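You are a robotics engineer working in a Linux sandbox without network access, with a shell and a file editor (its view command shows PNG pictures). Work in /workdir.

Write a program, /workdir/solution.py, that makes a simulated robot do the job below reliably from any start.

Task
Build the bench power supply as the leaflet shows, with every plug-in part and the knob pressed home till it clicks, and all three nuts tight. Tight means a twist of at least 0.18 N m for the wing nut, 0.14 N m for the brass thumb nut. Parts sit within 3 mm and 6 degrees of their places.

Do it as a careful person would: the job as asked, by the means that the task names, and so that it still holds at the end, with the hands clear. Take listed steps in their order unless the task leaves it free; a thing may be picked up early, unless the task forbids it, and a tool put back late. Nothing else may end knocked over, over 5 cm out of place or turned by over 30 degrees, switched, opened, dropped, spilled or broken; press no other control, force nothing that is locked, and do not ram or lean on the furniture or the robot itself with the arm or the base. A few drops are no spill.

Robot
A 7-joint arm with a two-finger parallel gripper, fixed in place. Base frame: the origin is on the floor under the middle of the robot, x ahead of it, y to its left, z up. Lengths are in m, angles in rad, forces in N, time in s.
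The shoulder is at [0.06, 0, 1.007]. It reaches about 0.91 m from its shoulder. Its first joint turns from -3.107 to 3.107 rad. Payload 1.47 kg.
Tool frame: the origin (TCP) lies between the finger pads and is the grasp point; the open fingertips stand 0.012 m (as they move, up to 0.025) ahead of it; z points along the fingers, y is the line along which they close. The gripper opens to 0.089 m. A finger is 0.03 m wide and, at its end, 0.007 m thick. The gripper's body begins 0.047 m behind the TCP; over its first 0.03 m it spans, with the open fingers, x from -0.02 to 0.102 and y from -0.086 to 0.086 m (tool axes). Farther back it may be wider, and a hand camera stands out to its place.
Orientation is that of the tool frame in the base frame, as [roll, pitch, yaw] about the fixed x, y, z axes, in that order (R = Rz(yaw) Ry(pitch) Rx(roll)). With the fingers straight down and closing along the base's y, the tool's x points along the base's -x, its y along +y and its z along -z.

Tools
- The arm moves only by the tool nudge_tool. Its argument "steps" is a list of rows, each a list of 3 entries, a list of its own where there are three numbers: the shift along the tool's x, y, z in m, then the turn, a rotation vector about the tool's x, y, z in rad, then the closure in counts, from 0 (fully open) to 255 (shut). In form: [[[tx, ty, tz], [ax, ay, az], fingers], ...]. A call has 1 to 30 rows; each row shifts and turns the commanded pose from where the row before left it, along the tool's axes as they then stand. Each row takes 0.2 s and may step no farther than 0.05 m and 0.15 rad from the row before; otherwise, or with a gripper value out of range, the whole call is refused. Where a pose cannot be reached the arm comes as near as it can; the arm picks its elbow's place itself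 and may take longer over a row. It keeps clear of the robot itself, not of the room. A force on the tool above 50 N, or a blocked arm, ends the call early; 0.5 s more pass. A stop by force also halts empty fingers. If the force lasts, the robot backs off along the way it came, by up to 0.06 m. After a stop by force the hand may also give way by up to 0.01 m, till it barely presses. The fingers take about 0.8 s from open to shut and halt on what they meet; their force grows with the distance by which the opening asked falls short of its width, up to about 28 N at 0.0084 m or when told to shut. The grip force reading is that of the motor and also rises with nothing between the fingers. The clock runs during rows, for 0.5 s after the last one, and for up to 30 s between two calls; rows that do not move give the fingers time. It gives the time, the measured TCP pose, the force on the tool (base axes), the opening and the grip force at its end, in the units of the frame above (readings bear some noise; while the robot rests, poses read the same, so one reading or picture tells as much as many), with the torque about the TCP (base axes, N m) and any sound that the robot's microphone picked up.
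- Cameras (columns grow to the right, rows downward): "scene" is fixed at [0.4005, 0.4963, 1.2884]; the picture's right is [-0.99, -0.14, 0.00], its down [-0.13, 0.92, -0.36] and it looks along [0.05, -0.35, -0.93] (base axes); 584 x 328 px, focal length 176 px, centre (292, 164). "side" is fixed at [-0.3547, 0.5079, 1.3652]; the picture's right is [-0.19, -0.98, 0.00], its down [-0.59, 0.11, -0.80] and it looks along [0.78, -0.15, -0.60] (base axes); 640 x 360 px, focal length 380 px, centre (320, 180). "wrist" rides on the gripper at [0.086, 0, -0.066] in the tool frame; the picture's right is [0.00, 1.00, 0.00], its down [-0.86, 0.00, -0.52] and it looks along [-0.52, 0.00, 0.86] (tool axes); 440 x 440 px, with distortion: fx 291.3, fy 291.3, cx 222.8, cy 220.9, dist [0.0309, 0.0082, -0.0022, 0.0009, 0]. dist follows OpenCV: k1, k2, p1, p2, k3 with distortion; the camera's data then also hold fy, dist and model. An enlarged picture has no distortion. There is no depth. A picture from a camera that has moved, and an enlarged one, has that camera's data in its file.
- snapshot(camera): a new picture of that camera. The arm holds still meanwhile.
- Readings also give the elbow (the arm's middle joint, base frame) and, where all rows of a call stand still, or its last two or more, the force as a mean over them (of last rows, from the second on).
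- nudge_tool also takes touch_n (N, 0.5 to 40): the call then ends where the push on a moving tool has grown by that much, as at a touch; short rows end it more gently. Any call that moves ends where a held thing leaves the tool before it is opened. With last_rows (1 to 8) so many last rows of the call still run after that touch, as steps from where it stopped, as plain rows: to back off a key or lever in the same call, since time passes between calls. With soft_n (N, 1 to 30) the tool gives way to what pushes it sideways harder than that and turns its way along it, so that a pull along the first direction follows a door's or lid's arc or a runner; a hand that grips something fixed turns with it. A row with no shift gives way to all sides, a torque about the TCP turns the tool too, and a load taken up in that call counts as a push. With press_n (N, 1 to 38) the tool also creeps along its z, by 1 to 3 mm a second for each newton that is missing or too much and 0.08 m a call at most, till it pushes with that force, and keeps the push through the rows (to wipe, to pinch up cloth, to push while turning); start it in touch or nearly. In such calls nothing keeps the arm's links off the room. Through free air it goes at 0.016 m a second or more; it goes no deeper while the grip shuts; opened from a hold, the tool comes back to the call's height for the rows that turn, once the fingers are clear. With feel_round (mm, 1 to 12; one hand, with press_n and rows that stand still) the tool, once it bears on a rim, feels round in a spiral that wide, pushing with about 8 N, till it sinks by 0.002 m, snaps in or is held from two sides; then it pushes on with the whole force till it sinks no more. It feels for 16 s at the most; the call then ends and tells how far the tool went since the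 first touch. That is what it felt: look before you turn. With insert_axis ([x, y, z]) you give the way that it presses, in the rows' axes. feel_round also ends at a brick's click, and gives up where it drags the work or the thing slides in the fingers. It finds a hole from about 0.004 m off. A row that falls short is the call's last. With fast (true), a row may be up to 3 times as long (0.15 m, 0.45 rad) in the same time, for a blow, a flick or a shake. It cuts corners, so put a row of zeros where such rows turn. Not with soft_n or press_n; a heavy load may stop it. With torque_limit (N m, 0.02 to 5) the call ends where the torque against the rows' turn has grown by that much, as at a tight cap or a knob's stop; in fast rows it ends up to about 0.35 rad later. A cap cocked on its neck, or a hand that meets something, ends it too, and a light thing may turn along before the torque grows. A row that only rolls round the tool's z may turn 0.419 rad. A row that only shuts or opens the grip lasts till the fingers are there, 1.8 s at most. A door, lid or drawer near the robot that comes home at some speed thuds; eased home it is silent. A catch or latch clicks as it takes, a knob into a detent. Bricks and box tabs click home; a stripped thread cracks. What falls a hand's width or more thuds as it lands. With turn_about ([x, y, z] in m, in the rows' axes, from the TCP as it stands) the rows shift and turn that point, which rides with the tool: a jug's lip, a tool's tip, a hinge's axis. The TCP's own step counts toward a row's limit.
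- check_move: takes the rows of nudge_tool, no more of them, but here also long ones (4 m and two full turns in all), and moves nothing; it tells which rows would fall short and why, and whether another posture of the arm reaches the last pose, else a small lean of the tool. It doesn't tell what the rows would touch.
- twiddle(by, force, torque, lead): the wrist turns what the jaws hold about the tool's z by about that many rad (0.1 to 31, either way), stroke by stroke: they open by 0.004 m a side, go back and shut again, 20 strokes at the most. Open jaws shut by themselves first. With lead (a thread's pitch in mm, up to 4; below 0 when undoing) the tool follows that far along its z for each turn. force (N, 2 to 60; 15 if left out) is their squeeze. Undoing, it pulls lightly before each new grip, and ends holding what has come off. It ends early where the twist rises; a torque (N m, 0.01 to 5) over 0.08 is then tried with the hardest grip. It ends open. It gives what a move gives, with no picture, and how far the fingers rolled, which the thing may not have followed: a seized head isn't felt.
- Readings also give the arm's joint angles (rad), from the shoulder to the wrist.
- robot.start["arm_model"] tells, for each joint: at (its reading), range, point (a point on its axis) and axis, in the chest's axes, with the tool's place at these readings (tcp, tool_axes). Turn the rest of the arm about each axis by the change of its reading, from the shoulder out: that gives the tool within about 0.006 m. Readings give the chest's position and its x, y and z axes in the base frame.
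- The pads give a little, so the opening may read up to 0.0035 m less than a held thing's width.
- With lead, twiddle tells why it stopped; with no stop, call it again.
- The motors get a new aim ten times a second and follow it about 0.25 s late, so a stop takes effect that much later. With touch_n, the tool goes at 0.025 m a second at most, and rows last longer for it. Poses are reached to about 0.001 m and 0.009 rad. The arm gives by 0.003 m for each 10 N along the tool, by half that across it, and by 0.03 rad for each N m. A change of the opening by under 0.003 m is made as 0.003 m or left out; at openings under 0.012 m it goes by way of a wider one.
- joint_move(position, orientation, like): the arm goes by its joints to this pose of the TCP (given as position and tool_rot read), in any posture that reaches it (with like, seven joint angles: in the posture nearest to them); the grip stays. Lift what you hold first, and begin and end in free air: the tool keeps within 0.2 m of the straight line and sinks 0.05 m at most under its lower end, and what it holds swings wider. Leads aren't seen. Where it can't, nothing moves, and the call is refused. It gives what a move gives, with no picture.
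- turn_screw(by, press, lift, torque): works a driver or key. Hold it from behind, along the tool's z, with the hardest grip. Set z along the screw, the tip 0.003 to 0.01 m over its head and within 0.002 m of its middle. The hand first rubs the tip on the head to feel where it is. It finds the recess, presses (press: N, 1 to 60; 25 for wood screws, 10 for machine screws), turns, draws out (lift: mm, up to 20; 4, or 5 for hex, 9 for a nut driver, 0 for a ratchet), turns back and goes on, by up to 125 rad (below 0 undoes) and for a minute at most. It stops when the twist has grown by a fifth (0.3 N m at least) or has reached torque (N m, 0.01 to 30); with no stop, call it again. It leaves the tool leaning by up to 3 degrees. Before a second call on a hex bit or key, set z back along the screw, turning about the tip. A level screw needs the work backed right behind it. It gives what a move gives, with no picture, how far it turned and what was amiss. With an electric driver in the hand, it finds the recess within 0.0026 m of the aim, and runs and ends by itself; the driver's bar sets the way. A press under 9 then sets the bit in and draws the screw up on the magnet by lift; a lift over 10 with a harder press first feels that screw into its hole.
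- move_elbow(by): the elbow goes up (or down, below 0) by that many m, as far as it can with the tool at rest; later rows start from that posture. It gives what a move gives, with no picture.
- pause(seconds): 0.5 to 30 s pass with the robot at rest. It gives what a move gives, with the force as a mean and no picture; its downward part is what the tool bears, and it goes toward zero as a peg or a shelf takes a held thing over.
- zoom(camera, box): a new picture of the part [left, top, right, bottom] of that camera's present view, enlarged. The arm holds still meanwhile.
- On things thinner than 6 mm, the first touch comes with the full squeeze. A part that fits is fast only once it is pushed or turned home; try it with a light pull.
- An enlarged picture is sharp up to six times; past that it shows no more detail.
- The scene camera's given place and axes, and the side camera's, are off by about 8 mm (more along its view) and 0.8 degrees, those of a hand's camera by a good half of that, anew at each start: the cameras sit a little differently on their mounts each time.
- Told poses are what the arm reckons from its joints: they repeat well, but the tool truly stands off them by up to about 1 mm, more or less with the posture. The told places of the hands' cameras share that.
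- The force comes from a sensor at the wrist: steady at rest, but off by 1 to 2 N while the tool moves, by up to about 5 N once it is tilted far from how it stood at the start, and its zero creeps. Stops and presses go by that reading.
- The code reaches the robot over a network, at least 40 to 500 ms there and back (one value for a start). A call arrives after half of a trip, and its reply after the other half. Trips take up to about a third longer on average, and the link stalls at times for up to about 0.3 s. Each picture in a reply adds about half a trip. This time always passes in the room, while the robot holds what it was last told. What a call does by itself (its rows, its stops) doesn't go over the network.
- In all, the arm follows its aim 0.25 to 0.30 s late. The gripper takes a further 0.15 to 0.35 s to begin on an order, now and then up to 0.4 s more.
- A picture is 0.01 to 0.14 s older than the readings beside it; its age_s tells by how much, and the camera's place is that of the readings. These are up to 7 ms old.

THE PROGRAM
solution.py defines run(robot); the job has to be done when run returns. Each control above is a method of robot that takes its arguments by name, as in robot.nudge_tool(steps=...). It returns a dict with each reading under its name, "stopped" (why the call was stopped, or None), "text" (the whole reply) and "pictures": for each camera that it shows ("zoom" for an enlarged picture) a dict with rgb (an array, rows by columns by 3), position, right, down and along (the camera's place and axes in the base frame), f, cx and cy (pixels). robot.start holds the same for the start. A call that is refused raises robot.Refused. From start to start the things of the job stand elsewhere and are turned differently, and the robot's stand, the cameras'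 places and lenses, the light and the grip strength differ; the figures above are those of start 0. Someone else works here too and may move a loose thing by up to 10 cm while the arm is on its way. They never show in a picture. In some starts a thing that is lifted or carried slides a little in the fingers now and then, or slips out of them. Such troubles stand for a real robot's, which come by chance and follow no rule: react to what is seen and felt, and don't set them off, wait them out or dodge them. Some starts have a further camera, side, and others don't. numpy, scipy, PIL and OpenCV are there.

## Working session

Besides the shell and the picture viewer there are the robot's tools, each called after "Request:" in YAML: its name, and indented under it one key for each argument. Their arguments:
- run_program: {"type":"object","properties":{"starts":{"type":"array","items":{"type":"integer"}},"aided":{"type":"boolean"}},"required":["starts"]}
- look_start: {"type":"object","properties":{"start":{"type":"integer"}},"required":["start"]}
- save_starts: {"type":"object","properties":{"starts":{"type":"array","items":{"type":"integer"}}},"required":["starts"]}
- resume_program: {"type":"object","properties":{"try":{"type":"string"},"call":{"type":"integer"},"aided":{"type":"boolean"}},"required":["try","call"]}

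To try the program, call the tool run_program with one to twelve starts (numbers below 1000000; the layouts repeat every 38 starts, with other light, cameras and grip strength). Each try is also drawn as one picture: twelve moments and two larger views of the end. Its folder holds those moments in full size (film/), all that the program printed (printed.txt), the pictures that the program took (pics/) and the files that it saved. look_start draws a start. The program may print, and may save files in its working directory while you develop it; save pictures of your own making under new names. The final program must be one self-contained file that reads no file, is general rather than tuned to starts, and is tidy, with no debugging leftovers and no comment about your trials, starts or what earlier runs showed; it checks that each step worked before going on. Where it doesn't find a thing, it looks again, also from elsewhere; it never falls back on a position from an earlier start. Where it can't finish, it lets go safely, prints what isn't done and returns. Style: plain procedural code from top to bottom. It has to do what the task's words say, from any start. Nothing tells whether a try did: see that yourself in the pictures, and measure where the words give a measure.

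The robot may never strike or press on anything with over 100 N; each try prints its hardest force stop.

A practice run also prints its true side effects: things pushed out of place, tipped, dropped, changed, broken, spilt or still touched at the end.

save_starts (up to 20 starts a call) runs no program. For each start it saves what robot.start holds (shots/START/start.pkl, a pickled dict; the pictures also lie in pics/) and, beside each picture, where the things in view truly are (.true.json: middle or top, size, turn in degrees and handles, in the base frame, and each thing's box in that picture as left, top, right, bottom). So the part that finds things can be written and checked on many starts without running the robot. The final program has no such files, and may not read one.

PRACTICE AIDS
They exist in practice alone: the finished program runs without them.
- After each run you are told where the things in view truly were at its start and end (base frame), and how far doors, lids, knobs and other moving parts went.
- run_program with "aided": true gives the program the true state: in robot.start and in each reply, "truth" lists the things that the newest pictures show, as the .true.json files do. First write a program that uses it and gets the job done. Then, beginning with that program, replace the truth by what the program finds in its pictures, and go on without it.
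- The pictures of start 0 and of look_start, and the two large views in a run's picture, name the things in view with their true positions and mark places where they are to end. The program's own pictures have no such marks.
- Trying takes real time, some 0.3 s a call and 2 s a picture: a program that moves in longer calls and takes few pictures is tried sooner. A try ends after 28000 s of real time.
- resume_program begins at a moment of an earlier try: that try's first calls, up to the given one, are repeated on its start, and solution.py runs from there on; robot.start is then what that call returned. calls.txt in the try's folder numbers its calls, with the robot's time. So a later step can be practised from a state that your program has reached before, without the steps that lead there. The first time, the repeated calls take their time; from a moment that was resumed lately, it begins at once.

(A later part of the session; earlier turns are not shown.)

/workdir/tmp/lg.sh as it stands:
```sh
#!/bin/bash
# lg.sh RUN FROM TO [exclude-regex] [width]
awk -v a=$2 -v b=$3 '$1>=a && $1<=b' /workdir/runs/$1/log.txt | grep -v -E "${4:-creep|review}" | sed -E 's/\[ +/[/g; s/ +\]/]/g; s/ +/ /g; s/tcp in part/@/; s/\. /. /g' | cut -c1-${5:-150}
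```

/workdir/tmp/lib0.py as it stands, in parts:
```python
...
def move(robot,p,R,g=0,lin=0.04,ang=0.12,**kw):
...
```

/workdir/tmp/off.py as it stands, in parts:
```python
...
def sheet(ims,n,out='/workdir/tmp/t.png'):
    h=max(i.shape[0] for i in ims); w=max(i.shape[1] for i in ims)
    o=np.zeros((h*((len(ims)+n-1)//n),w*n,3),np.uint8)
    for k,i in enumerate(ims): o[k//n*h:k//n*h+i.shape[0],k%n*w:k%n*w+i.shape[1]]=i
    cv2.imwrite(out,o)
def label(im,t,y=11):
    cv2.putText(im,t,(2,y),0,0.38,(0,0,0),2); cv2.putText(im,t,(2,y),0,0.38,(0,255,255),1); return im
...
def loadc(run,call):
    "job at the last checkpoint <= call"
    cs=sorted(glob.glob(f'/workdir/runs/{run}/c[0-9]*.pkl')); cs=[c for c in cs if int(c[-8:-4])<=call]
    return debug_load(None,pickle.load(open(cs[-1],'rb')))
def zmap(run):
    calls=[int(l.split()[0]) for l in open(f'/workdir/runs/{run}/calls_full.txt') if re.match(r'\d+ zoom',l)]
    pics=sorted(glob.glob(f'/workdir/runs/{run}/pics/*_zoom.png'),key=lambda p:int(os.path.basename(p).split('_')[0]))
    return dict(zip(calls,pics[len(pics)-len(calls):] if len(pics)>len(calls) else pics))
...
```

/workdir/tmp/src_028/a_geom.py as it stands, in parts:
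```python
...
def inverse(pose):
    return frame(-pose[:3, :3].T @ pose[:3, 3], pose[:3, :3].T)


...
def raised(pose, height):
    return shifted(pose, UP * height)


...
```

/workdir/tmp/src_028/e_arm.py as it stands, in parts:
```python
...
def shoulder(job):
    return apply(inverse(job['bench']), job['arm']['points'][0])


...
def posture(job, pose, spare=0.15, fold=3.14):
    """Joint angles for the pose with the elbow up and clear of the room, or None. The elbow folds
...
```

View /workdir/tmp/t2.png

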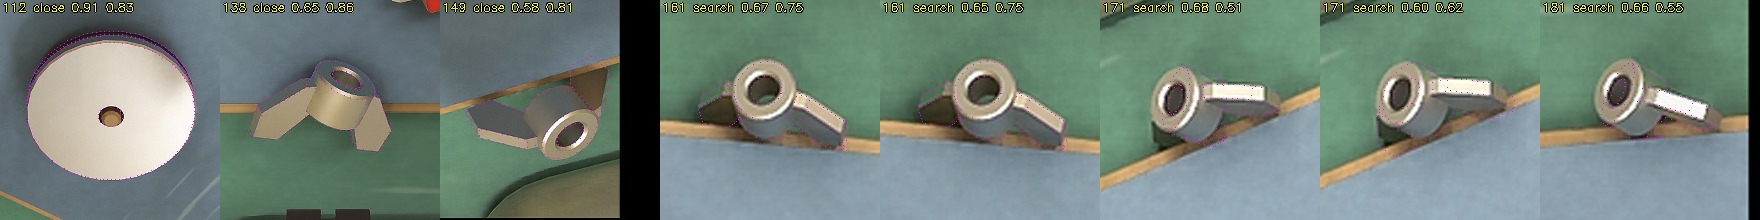

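```bash
cd /workdir/tmp; ./lg.sh 028_start6 1034 1480 "creep|review|CHECK|turn [0-9]|ease|local" 150 | head -90
```

```text
1034 seat thumb nut c0.48 e0.88 [-75.51 99.91 59.82] up [-0. 0. 1.] [-0.32 0.02 -0.2] [-0.01 -0.21 -3.66]
1034 rise 0.3
1040 close thumb nut c0.53 e0.80 [262.85 -58.5 -1.38] up [-0. 1. -0.] [1.86 5.81 -0.23] [2.89 -0.11 0.92]
1040 move thumb nut shift 0.30 0 0 w 19.8 drop 0.0 [26.8 26.8] @ [-0. 22. 16.5] to [278.11 1.21 9.69]
1046 close thumb nut c0.46 e0.79 [262.92 -57.97 -1.29] up [-0. 1. -0.] [0.07 0.53 0.02] [0. -0. -0.4]
1046 move thumb nut shift 0.32 0 0 w 19.8 drop 0.0 [26.8 26.8] @ [-0. 22. 16.5] to [278.11 1.21 9.69]
1051 grip 19.8 17.9 28.1 [0.1, 1.2, -1.9] short 0.05 False
1052 ref thumb nut c0.00 e0.85 [263.25 -58.02 -1.25] up [0. 1. -0.] [0.02 -0.08 0.02] [0. -0. -0.01]
1058 held thumb nut c0.00 e0.92 [281.7 -3.47 26.59] up [0.01 1. 0.01] [-0.02 -0.04 -0.02] [0. -0. 0.]
1060 down 0.1 True
1068 close thumb nut c0.44 e0.77 LEAN [280.38 -3.73 10.18] up [-0. 0.99 -0.11] [-1.19 0.27 0.48] [4.71 3.75 1.47]
1068 move thumb nut shift 0.21 6h 0 w 19.8 drop 0.0 [26.8 26.8] @ [-0.11 22. 7.5] to [278.11 1.21 9.69]
1074 close thumb nut c0.39 e0.67 [281.25 -3.63 9.69] up [0. 1. -0.] [0.87 0.09 -0.49] [-4.74 -4.02 -1.19]
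1080 close thumb nut c0.49 e0.76 LEAN [280.1 -3.49 10.28] up [0.29 0.95 -0.14] [-1.16 0.14 0.59] [16.63 -8.49 -0.27]
1086 close thumb nut c0.32 e0.69 [280.89 -3.13 9.69] up [0. 1. -0.] [0.79 0.36 -0.59] [-16.71 8.32 1.38]
1091 grip 19.8 17.5 28.1 [-0.1, 0.2, -2.2] short 0.57 False
1092 ref thumb nut c0.00 e0.73 [280.31 -3.9 9.72] up [0. 1. -0.] [-0.23 -0.63 -0.22] [0. 0. -0.01]
1096 held thumb nut c0.00 e0.96 [282.58 -3.8 27.76] up [-0. 0.99 0.14] [-0.11 0.07 -0.11] [0. -0. -0.]
1098 down 0.0 True
1106 close thumb nut c0.46 e0.76 LEAN [283.89 -1.63 10.23] up [0.29 0.95 -0.13] [1.39 2.38 0.49] [6.06 3.99 0.79]
1106 move thumb nut shift 0.21 7h 0 w 19.8 drop 0.0 [26.8 26.8] @ [6.52 21.01 7.5] to [278.11 1.21 9.69]
1112 close thumb nut c0.27 e0.67 [284.28 -1.33 10.23] up [0.29 0.95 -0.13] [0.39 0.3 0.] [-0. -0. -1.61]
1112 move thumb nut shift 0.21 7h 0 w 19.8 drop 0.0 [26.8 26.8] @ [6.52 21.01 7.5] to [278.11 1.21 9.69]
1117 grip 19.8 17.5 27.8 [0.2, 0.9, -2.3] short -0.23 False
1118 ref thumb nut c0.00 e0.74 [284.28 -1.2 10.12] up [0.29 0.95 -0.13] [-0.06 -0.08 -0.06] [-0. 0. -0.]
1122 held thumb nut c0.00 e0.96 [282.46 -4.13 28.31] up [0.3 0.95 -0.] [0.06 -0. 0.06] [0. -0. -0.]
1124 down 0.88 True
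1132 close thumb nut c0.40 e0.78 LEAN [282.3 -5.38 10.2] up [0.1 0.99 -0.1] [0.61 -1.59 0.46] [-2.53 12.65 1.46]
1132 move thumb nut shift 0.21 5h 0 w 19.8 drop 0.0 [26.8 26.8] @ [2.15 21.89 7.5] to [278.11 1.21 9.69]
1138 close thumb nut c0.36 e0.68 [283. -4.89 9.69] up [0. 1. -0.] [0.7 0.49 -0.5] [-7.75 1.12 -0.11]
1144 close thumb nut c0.42 e0.77 LEAN [282.22 -5.15 10.28] up [-0.46 0.88 -0.13] [-0.78 -0.26 0.59] [-10.84 26.3 1.29]
1150 close thumb nut c0.37 e0.66 [283. -5.08 9.69] up [-0. 1. -0.] [0.77 0.07 -0.58] [10.12 -26.6 -4.34]
1155 grip 19.8 17.5 27.7 [-0.3, 1.4, -1.8] short -0.05 False
1156 ref thumb nut c0.00 e0.70 [282.23 -5.5 9.47] up [0. 1. -0.] [-0.09 -0.45 -0.09] [0. 0. -0.]
1160 held thumb nut c0.00 e0.94 [282.6 -2.7 26.86] up [0.01 0.99 0.12] [0.15 0.08 0.14] [-0. 0. 0.]
1162 down -1.04 True
1170 close thumb nut c0.46 e0.76 LEAN [278.35 -7.23 10.21] up [-0. 0.99 -0.12] [-4.34 -3.24 0.49] [22.3 -17.43 2.27]
1170 move thumb nut shift 0.21 6h 0 w 19.8 drop 0.0 [26.8 26.8] @ [-0.03 22. 7.5] to [278.11 1.21 9.69]
1176 close thumb nut c0.31 e0.68 [278.63 -6.84 10.21] up [-0. 0.99 -0.12] [0.28 0.39 -0.] [-0. -0. -0.7]
1176 move thumb nut shift 0.21 6h 0 w 19.8 drop 0.0 [26.8 26.8] @ [-0.03 22. 7.5] to [278.11 1.21 9.69]
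1181 grip 19.8 17.5 27.8 [0.2, 1.2, -2.2] short -0.24 False
1182 ref thumb nut c0.00 e0.74 [278.45 -6.73 9.99] up [-0. 0.99 -0.12] [-0.07 -0.29 -0.06] [0. 0. -0.]
1186 held thumb nut c0.00 e0.96 [281.98 -3.17 27.61] up [-0. 1. -0.] [-0.14 0.21 -0.13] [-0. -0. -0.]
1188 down 0.89 True
1196 close thumb nut c0.48 e0.74 LEAN [281.5 -4.75 10.41] up [-0.17 0.97 -0.16] [-0.2 -0.87 0.71] [1.66 13.14 0.98]
1196 move thumb nut shift 0.21 9h 0 w 19.8 drop 0.0 [26.8 26.8] @ [-3.7 21.69 7.5] to [278.11 1.21 9.69]
1202 close thumb nut c0.34 e0.68 LEAN [282.39 -5.14 9.77] up [-0.52 0.85 -0.] [0.89 -0.39 -0.64] [-20.35 11.81 2.57]
1208 close thumb nut c0.43 e0.75 LEAN [281.86 -4.78 10.26] up [-0.33 0.93 -0.13] [-0.52 0.36 0.52] [13.13 -4.98 -1.44]
1214 close thumb nut c0.33 e0.68 [282.56 -4.82 9.69] up [0. 1. -0.] [0.7 -0.04 -0.57] [5.68 -20.15 -1.31]
1219 grip 19.8 17.5 27.5 [-0.2, 1.2, -1.7] short -0.75 False
1220 ref thumb nut c0.00 e0.76 [281.92 -5.42 9.91] up [0. 1. 0.] [-0.24 -0.56 -0.23] [0. -0. -0.01]
1224 held thumb nut c0.00 e0.97 [282.17 -3.77 27.19] up [-0. 0.99 0.13] [-0.02 0.17 -0.02] [0. -0. -0.]
1226 down 0.1 True
1234 close thumb nut c0.49 e0.76 LEAN [278.58 -6.24 10.21] up [-0.6 0.79 -0.12] [-3.8 -2.06 0.46] [-4.81 18.04 0.99]
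1234 move thumb nut shift 0.21 7h 0 w 19.8 drop 0.0 [26.8 26.8] @ [-13.26 17.56 7.5] to [278.11 1.21 9.69]
1240 close thumb nut c0.35 e0.66 [279.22 -6.06 9.69] up [0. 1. -0.] [0.64 0.18 -0.52] [16.7 -33.73 -2.61]
1246 close thumb nut c0.43 e0.78 LEAN [278.97 -6.11 10.19] up [-0.02 0.99 -0.11] [-0.25 -0.05 0.5] [4.69 4.56 -0.24]
1252 close thumb nut c0.36 e0.70 LEAN [279.23 -5.91 10.] up [-0.31 0.95 -0.06] [0.27 0.2 -0.19] [-12.71 11.77 1.91]
1257 grip 19.8 17.5 27.7 [0.2, 1.2, -1.7] short -0.09 False
1258 ref thumb nut c0.00 e0.77 [279.26 -5.82 9.82] up [-0.31 0.95 -0.06] [-0.04 -0.37 -0.04] [0. 0. -0.]
1262 held thumb nut c0.00 e0.96 [281.99 -3.49 27.8] up [-0.31 0.95 0.05] [0.1 0.02 0.1] [-0. 0. 0.]
1264 down 0.96 True
1272 close thumb nut c0.47 e0.76 LEAN [283.07 -2.16 10.3] up [-0.1 0.99 -0.14] [0.96 2.13 0.59] [3.53 8.44 0.88]
1272 move thumb nut shift 0.21 8h 0 w 19.8 drop 0.0 [26.8 26.8] @ [-2.12 21.9 7.5] to [278.11 1.21 9.69]
1278 close thumb nut c0.35 e0.68 [285.14 -3.17 9.69] up [0. 1. 0.] [2.07 -1.01 -0.6] [-14.52 4.57 -179.04]
1284 close thumb nut c0.38 e0.66 LEAN [284.84 -2.97 10.7] up [0.07 0.97 -0.24] [-0.3 0.2 1.01] [-13.8 -5.24 -2.47]
1290 close thumb nut c0.35 e0.64 LEAN [285.49 -3.25 9.97] up [-0.01 1. 0.1] [0.65 -0.27 -0.73] [18.76 8.04 1.77]
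1295 grip 19.8 17.5 27.5 [0.2, 1.0, -2.2] short -0.37 False
1296 ref thumb nut c0.00 e0.55 [285.16 -3.42 9.73] up [-0.01 1. 0.1] [0.12 0.16 0.11] [-0. 0. 0.]
1300 held thumb nut c0.00 e0.84 [282.69 -4.91 26.76] up [-0.02 0.94 0.33] [-0.02 0.12 -0.02] [-0. 0. 0.]
1302 down 1.06 True
1310 close thumb nut c0.33 e0.66 [281.7 -4.73 9.75] up [0.08 1. -0.] [-0.1 -0.94 -0.] [0. 0. 2.81]
1315 grip 19.8 17.9 27.9 [1.5, 0.9, -1.2] short -0.14 False
1316 ref thumb nut c0.00 e0.67 [281.72 -5.24 9.85] up [0.08 1. -0.] [0.49 0.11 0.51] [0. 0. 0.]
1320 held thumb nut c0.00 e0.82 [282.25 -4.34 29.9] up [-0. -0. 1.] [-0.08 -0.06 -0.08] [-0. 0. 0.]
1322 down 0.22 True
1324 move thumb nut mount 0.04 0 0 w 19.8 drop 0.0 [26.8 26.8] @ [-0. -0. 27.2] to [74.8 100.43 58.98]
1330 close thumb nut c0.60 e0.82 LEAN [282.74 -3.84 6.83] up [0.02 0.03 -1.] [0.52 -0.03 0.27] [-45.57 173.67 -3.07]
1336 close thumb nut c0.67 e0.85 [282.54 -3.24 6.53] up [0. 0. 1.] [-0.19 0.6 -0.3] [-175.98 27.36 -1.96]
1336 move thumb nut mount 0.04 0 0 w 19.8 drop 0.0 [26.8 26.8] @ [0. 0. 27.2] to [74.8 100.43 58.98]
1342 close thumb nut c0.62 e0.77 [282.52 -3.63 6.54] up [0. 0. -1.] [-0.02 -0.39 -0.01] [180. 0.08 0.]
1348 close thumb nut c0.69 e0.83 [282.32 -2.96 6.53] up [-0. 0. 1.] [-0.19 0.67 -0.02] [-178.94 19.5 -0.]
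1353 grip 19.8 18.9 27.8 [1.5, 0.9, -1.3] short 0.44 False
1354 ref thumb nut c0.00 e0.83 [282.34 -3.05 6.61] up [0. 0. 1.] [0.03 -0.19 0.04] [0. -0. 0.]
1360 held thumb nut c0.00 e0.94 [203.45 128.53 34.34] up [-0.64 0.77 0.] [-0.06 0.23 -0.06] [0. -0. 0.01]
1360 SETBACK thumb nut the thumb nut has slid too far in the fingers
1366 down 0.49 True
1369 move thumb nut mount 0.04 0 0 w 19.8 drop 0.0 [26.8 26.8] @ [-0. 0. 27.2] to [74.8 100.43 58.98]
1375 close thumb nut c0.52 e0.80 [282. -4.9 6.57] up [-0. 0. -1.] [0.22 -0.75 0.01] [175.96 -36.64 0.04]
1381 close thumb nut c0.67 e0.84 [282.2 -3.97 6.53] up [-0. 0. 1.] [0.21 0.93 -0.02] [-179.84 7.5 -0.]
```

```bash
cd /workdir/tmp; ./lg.sh 028_start6 1382 1600 "creep|review|CHECK|turn [0-9]|ease|local" 130 | head -40; python - <<'E'
import glob,cv2,numpy as np
from off import *
run='028_start6'; z=zmap(run)
ks=[min(z,key=lambda k:abs(k-c)) for c in (1040,1068,1074,1080,1310,1330,1336,1342,1348,1354,1375,1381)]
ims=[]
for k in ks:
    im=cv2.imread(z[k]); ims.append(label(cv2.resize(im[70:370,70:370],(260,260)),str(k)))
sheet(ims,6)
E
```

```text
1387 close thumb nut c0.61 e0.78 [282.49 -5.33 6.54] up [-0. -0. 1.] [0.28 -1.36 -0.01] [-0. 0. 0.8]
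1387 move thumb nut mount 0.03 0 0 w 19.8 drop 0.0 [26.8 26.8] @ [0. -0. 27.2] to [74.8 100.43 58.98]
1392 grip 19.8 17.9 28.3 [0.1, 0.8, -1.9] short -0.11 False
1393 ref thumb nut c0.00 e0.66 [282.67 -5.17 6.] up [-0. -0. 1.] [0.28 -0.08 0.27] [-0. 0. 0.]
1398 held thumb nut c0.00 e0.90 [74.91 100.33 76.9] up [0. 0. 1.] [0.05 -0.07 0.05] [-0. 0. 0.]
1405 press 9 {'feel_round': 2.0} [75.56 98.76 52.17] aim [0. 0. 0.] [0.6, 0.4, -2.3] [-0.14, 0.03, -0.02] 0.0179 ['the tool went s
1406 in 0 -4.02 drop 0.0 [0.36 -1.74]
1475 twists [0. 0. 0. 0.11 0.01 -0. 0.01 0.02] [-0.02 -0.05 -0.03 -0.02 -0.02 -0.03 -0.03 -0.03 -0.03 -0.01 -0.03 -0.03 -0.03] 0.0
1475 SETBACK thumb nut the thumb nut took a twist of only 0.02 N m
1487 seat thumb nut c-0.20 e0.49 [75.05 100.88 57.15] up [-0. -0. 1.] [0.25 0.45 -0.83] [-0.21 0.09 6.9]
1487 rise -2.33
1487 search thumb nut NONE
1487 search thumb nut c0.12 e0.45 [-60.37 143.2 51.7] up [-0. 1. 0.]
1513 REFUSED [-1.19 -0.84 -0.01 2.66 0.59 0.96 -1.51] [-0.983, 0.243, -0.047, 1.45, 0.297, 1.527, -1.018]
1520 seat thumb nut c-0.21 e0.51 [75.24 100.79 56.77] up [-0. -0. 1.] [0.44 0.36 -1.21] [-0.22 0.19 1.79]
1520 rise -2.71
1520 search thumb nut NONE
1520 search thumb nut c0.22 e0.26 LEAN [99.52 -78.93 -0.8] up [-0.54 0.72 0.44]
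1583 twists [0. 0. 0.] [-0.02 -0.03 -0.03 -0.04 -0.03 -0.03 -0.02 -0.02 -0.04 -0.03 -0.02 -0.03 -0.04] 0.0
1583 SETBACK thumb nut the thumb nut took a twist of only 0.00 N m
1595 seat thumb nut c-0.06 e0.37 [74.84 100.41 58.35] up [-0. 0. 1.] [0.04 -0.02 0.37] [0.01 0.01 -5.31]
1595 rise -1.13
1595 search thumb nut c0.06 e0.74 LEAN [75.76 102.37 59.72] up [0.01 -0.02 -1.]
1595 search thumb nut c0.06 e0.73 [75.73 102.34 59.59] up [0. -0. -1.]
1599 close thumb nut c-0.15 e0.80 [75.36 101.86 59.58] up [0. -0. -1.] [-0.38 -0.48 -0.01] [0. -0. -3.15]
```

View /workdir/tmp/t.png

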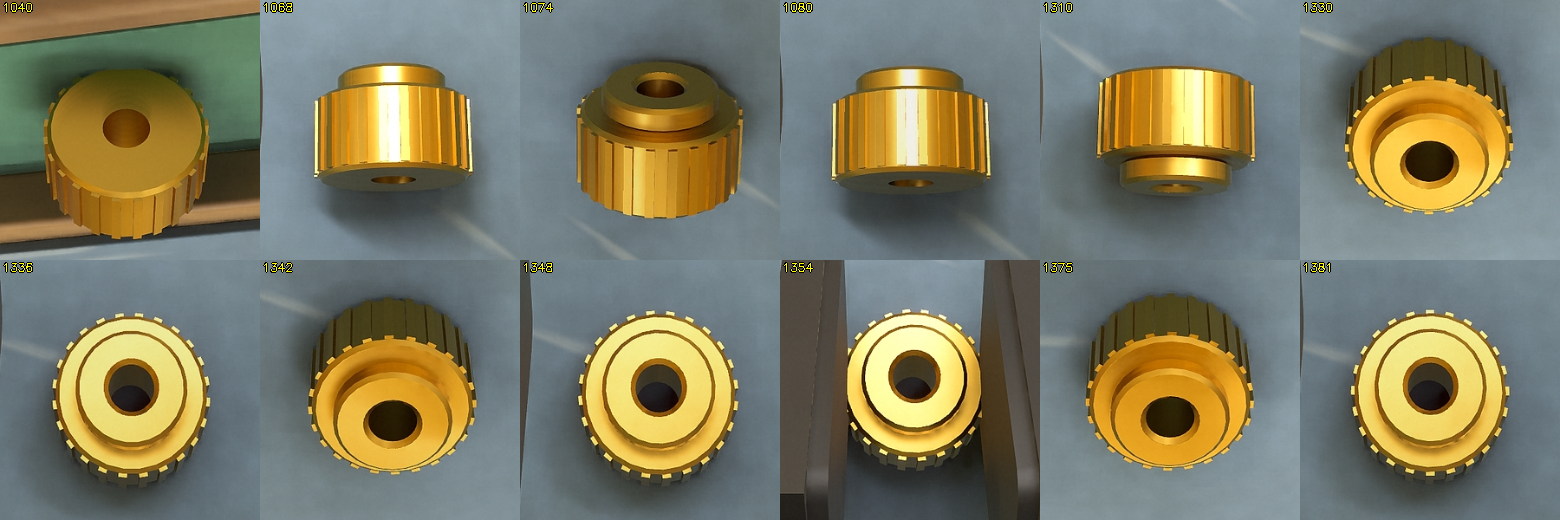

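```bash
cd /workdir/tmp; a=$(grep -m1 "move yellow" ../runs/028_start7/log.txt | awk '{print $1}'); ./lg.sh 028_start7 $a $((a+60)) "creep|review|CHECK|ease|local" 160 | head -20; echo; grep -n "SETBACK terminal" ../runs/028_start7/log.txt; echo; a=$(grep -m1 "move regul" ../runs/028_start15/log.txt | awk '{print $1}'); ./lg.sh 028_start15 $a $((a+190)) "creep|review|CHECK|ease|local| ref | held |grip" 160 | head -32
```

```text
 764 move yellow fuse shift 0.25 0 0 w 29 drop 0.0 [36. 36.] @ [-0. 21.91 11.] to [-319.65 96.17 5.1]
 770 close yellow fuse c0.88 e0.91 LEAN [-193. 13.79 4.6] up [0.01 1. 0.04] [0.85 -0.33 -0.5] [1.63 1.81 0.02]
 770 move yellow fuse shift 0.26 2 0 w 29 drop 0.0 [36. 36.] @ [0. 23.14 11.] to [-319.65 96.17 5.1]
 775 grip 29 28.7 27.6 [-0.3, -0.6, 0.3] short 0.2 False
 776 ref yellow fuse c0.00 e0.90 [-193.45 14.05 5.07] up [0.01 1. 0.04] [0.01 -0.02 0.01] [-0.02 -0. 0.03]
 782 held yellow fuse c0.00 e0.94 [-317.52 103.82 22.62] up [0. 1. 0.] [-0.04 -0.04 -0.04] [0. -0. -0.]
 784 down 0.63 True
 786 move yellow fuse hold 0.27 51h 37l w 29 drop 0.0 [36. 36.] @ [0. 22.6 25.31] to [-200. 90. 8.]
 792 close yellow fuse c0.97 e0.84 [-317.2 104.28 5.09] up [-0. 1. 0.] [1.28 -0.03 -0.04] [-0.15 -0.17 0.44]
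 792 move yellow fuse hold 0.25 51h 37l w 29 drop 0.0 [36. 36.] @ [0. 22.6 25.31] to [-200. 90. 8.]
 797 grip 29 28.7 28.2 [0.0, -0.6, 0.7] short -0.36 False
 798 ref yellow fuse c0.00 e0.87 [-317.13 104.08 5.06] up [0. 1. 0.] [0.11 -0.41 0.11] [0. -0. -0.]
 799 SETBACK yellow fuse the pose is out of reach
 804 down -3.08 False
 807 move yellow fuse hold 0.26 51h 37l w 29 drop 0.0 [36. 36.] @ [0. 22.6 25.31] to [-200. 90. 8.]
 812 close yellow fuse c0.86 e0.91 [-317.69 104.72 5.12] up [0. 1. 0.] [-0.15 -0.07 -0.01] [0. -0. -0.17]
 812 move yellow fuse hold 0.26 51h 37l w 29 drop 0.0 [36. 36.] @ [0. 22.6 25.31] to [-200. 90. 8.]
 817 grip 29 28.7 27.3 [-0.4, -0.8, 0.8] short 0.05 False
 818 ref yellow fuse c0.00 e0.91 [-317.41 104.61 5.27] up [0. 1. 0.] [0. -0.56 0.01] [0.01 -0. -0.01]
 819 SETBACK yellow fuse the pose is out of reach

268: 429 SETBACK terminal block there is no room to take hold of it
289: 497 SETBACK terminal block the terminal block slipped out of the fingers

 463 move regulator card mount 0.01 0 0 w 10.8 drop 0.0 [17.8 17.8] @ [0.6 7. 53.23] to [113.92 205.35 20.01]
 469 close regulator card c0.28 e0.79 [344.89 129.94 31.08] up [-0. -0. 1.] [-0.08 -0.14 -0.02] [-0. -0. -0.18]
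 469 move regulator card mount 0.01 0 0 w 10.8 drop 0.0 [17.8 17.8] @ [0.6 7. 53.23] to [113.92 205.35 20.01]
 479 SETBACK regulator card the regulator card slipped out of the fingers
 490 search regulator card NONE
 490 search regulator card c0.45 e0.71 [269.44 143.99 6.03] up [1. -0. -0.]
 490 move spacer shift 0.44 0 0 w 14 drop 0.0 [21. 21.] @ [0. 0. 29.92] to [216. -16. 0.05]
 494 close spacer c0.77 e0.87 [213.92 99.75 17.58] up [0. 0. 1.] [0.28 -0.64 0.03] [0. -0. -3.54]
 494 move spacer shift 0.44 0 0 w 14 drop 0.0 [21. 21.] @ [0. 0. 29.92] to [216. -16. 0.05]
 506 down 0.05 True
 508 move white relay shift 0.48 14h 14h w 28 drop 0.0 [35. 35.] @ [19.64 -0. 12.1] to [-229.18 -21.8 10.5]
 514 close white relay c0.20 e0.83 [382.39 155.16 10.56] up [1. -0. 0.] [-0.18 0.16 0.06] [-0. 0. -0.14]
 514 move white relay shift 0.46 14h 14h w 28 drop 0.0 [35. 35.] @ [19.64 -0. 12.1] to [-229.18 -21.8 10.5]
 528 down -0.55 True
 530 move purple relay shift 0.45 0 0 w 28 drop 0.0 [35. 35.] @ [27.68 -0. 17.] to [-322.3 96.26 10.5]
 536 close purple relay c0.83 e0.82 [165.22 220.18 10.55] up [1. -0. 0.] [-0.04 -1.5 0.05] [0. -0. -0.27]
 536 move purple relay shift 0.45 0 0 w 28 drop 0.0 [35. 35.] @ [27.68 0. 17.] to [-322.3 96.26 10.5]
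 550 down -0.2 True
 552 move orange relay shift 0.44 0 0 w 28 drop 0.0 [35. 35.] @ [20.06 0. 17.] to [263.96 21.9 10.5]
 558 close orange relay c0.82 e0.88 [288.17 12.25 10.6] up [1. -0. 0.] [0.74 -0.32 0.1] [-0. 0. 0.34]
 558 move orange relay shift 0.44 0 0 w 28 drop 0.0 [35. 35.] @ [20.06 -0. 17.] to [263.96 21.9 10.5]
 570 down -0.3 True
 572 move orange relay shift 0.43 0 0 w 28 drop 0.0 [35. 35.] @ [20.06 0. 17.] to [263.96 21.9 10.5]
 579 close orange relay c0.83 e0.83 [276.09 13.94 10.6] up [1. -0. 0.] [-0.25 0.13 0.07] [-0. -0. 0.05]
 579 move orange relay shift 0.43 0 0 w 28 drop 0.0 [35. 35.] @ [20.06 0. 17.] to [263.96 21.9 10.5]
 591 down -0.05 True
 593 move orange relay shift 0.43 0 0 w 28 drop 0.0 [35. 35.] @ [20.06 0. 17.] to [263.96 21.9 10.5]
 600 close orange relay c0.83 e0.88 [275.9 13.62 10.61] up [1. -0. 0.] [-0.24 -0.19 0.08] [-0.01 0.08 -0.07]
 600 move orange relay shift 0.43 0 0 w 28 drop 0.0 [35. 35.] @ [20.06 0. 17.] to [263.96 21.9 10.5]
 612 down 0.03 True
 614 move orange relay shift 0.43 0 0 w 28 drop 0.0 [35. 35.] @ [20.06 0. 17.] to [263.96 21.9 10.5]
 621 close orange relay c0.84 e0.89 [275.92 13.35 10.63] up [1. -0. 0.] [-0.53 -0.25 0.13] [-0.01 0.01 0.06]
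```

```bash
cd /workdir/tmp; grep "survey cap" ../runs/028_start19/log.txt; a=$(grep -m1 "move capac" ../runs/028_start19/log.txt | awk '{print $1}'); ./lg.sh 028_start19 $a $((a+330)) "creep|review|CHECK|ease|local| ref | held " 160 | grep -v NONE | head -40
```

```text
  46   survey capacitor c0.77 e0.81  [296.54  37.97  12.65] up [-0.  1. -0.]
  46   survey capacitor c0.59 e0.79 LEAN [399.46 -56.4    8.74] up [-0.09  0.91  0.4 ]
 244 seat wing nut c-0.18 e0.87 [-97.23 209.58 58.5] up [0. 0. 1.] [-0. 0.25 0.26] [-0.12 0. -0.07]
 244 rise 1.56
 244 move capacitor turn 0.03 45h 45l w 25 drop 0.0 [32. 32.] @ [-0. 16.62 38.12] to [-150. 14. 0.]
 250 close capacitor c0.90 e0.73 [295.11 36.73 12.46] up [0. 1. -0.] [-1.43 -1.24 0.01] [-0. -0. 0.46]
 250 move capacitor turn 0.03 45h 45l w 25 drop 0.0 [32. 32.] @ [0. 16.62 38.12] to [-150. 14. 0.]
 255 grip 25 24.400000000000002 27.5 [0.1, -1.2, 1.5] short 0.04 False
 264 down 0.47 True
 266 move capacitor mount 0.01 0 0 w 25 drop 0.0 [32. 32.] @ [0. 0. 40.25] to [19.76 216.58 12.01]
 272 close capacitor c-0.12 e0.55 [-149.94 13.8 21.26] up [-0. -0. 1.] [0.55 -0.23 0.07] [0. 0. 6.03]
 272 SETBACK capacitor the capacitor is not where it was seen
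 282 search capacitor c0.33 e0.67 [-225.31 54.11 21.21] up [0. -0. 1.]
 282 move capacitor mount 0.01 0 0 w 25 drop 0.0 [32. 32.] @ [0. -0. 40.25] to [19.76 216.58 12.01]
 286 close capacitor c0.53 e0.85 [-225.7 54.83 21.2] up [0. 0. 1.] [-0.39 0.71 0.05] [0.01 0. 1.26]
 286 move capacitor mount 0.01 0 0 w 25 drop 0.0 [32. 32.] @ [-0. 0. 40.25] to [19.76 216.58 12.01]
 291 grip 25 24.8 27.9 [0.6, -0.4, 0.2] short -0.45 False
 303 in 0 1.59 drop 0.0 [-0.11 0.2]
 304 press 23 {'soft_n': 3} [19.58 216.68 12.48] aim [0.16 0.42 -0.09] [0.2, 0.0, 20.9] [-0.07, 0.1, -0.01] 0.0248 ['heard: snap']
 307 move capacitor turn 0.01 6l 60h w 25 drop 0.0 [32. 32.] @ [-1.7 16.85 34.74] to [-210. 26. 0.]
 313 close capacitor c-0.88 e0.31 [399.97 -56.22 8.54] up [-0.09 0.91 0.4] [0.51 0.19 0.] [-0. 0. -2.99]
 313 SETBACK capacitor the capacitor is not where it was seen
 415 SETBACK capacitor the capacitor is nowhere to be seen
 515 SETBACK capacitor the capacitor is nowhere to be seen
```

```bash
cd /workdir/tmp; cat > q5.py <<'E'
from off import *
job=loadc('028_start7',799); part=job['held']; move=job['move']
print(shoulder(job), part['name'])
goal=move['pose']@inverse(job['in_hand'])
print(goal, move['end'])
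for p in (goal,move['end']):
  for h in (0,9,18,30,60,95):
    print(h,posture(job,raised(p,h),0.0),posture(job,raised(p,h),0.15,3.1))
sky=job['skyline']; job['skyline']=sky*0-1e4
for h in (0,18,95): print(posture(job,raised(goal,h),0.0))
E
python q5.py
```

```text
[ -68.14 -279.09  254.91] yellow fuse
[[   0.     -1.      0.   -200.43]
 [  -0.79    0.      0.61   67.68]
 [  -0.61   -0.     -0.79   33.5 ]
 [   0.      0.      0.      1.  ]] [[  -0.     -1.      0.   -200.  ]
 [  -0.79    0.      0.62   67.4 ]
 [  -0.62    0.     -0.79   33.31]
 [   0.      0.      0.      1.  ]]
0 None None
9 None None
18 None None
30 [ 0.01 -0.13  0.32  2.74 -2.15  0.2  -0.7 ] [ 0.01 -0.13  0.32  2.74 -2.15  0.2  -0.7 ]
60 [ 0.01 -0.26  0.27  2.79 -1.88  0.12 -1.  ] [ 0.01 -0.26  0.27  2.79 -1.88  0.12 -1.  ]
95 [ 0.11 -0.42  0.16  2.89 -1.33  0.11 -1.57] [ 0.11 -0.42  0.16  2.89 -1.33  0.11 -1.57]
0 [-1.26 -0.64  1.77  2.99 -0.36 -0.58 -2.04] [-1.26 -0.64  1.77  2.99 -0.36 -0.58 -2.04]
9 None None
18 None None
30 [-0.01 -0.13  0.33  2.74 -2.16  0.2  -0.69] [-0.01 -0.13  0.33  2.74 -2.16  0.2  -0.69]
60 [ 0.01 -0.26  0.28  2.79 -1.89  0.12 -0.99] [ 0.01 -0.26  0.28  2.79 -1.89  0.12 -0.99]
95 [ 0.11 -0.42  0.16  2.89 -1.34  0.11 -1.56] [ 0.11 -0.42  0.16  2.89 -1.34  0.11 -1.56]
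None
None
[ 0.11 -0.42  0.16  2.89 -1.33  0.11 -1.57]
```

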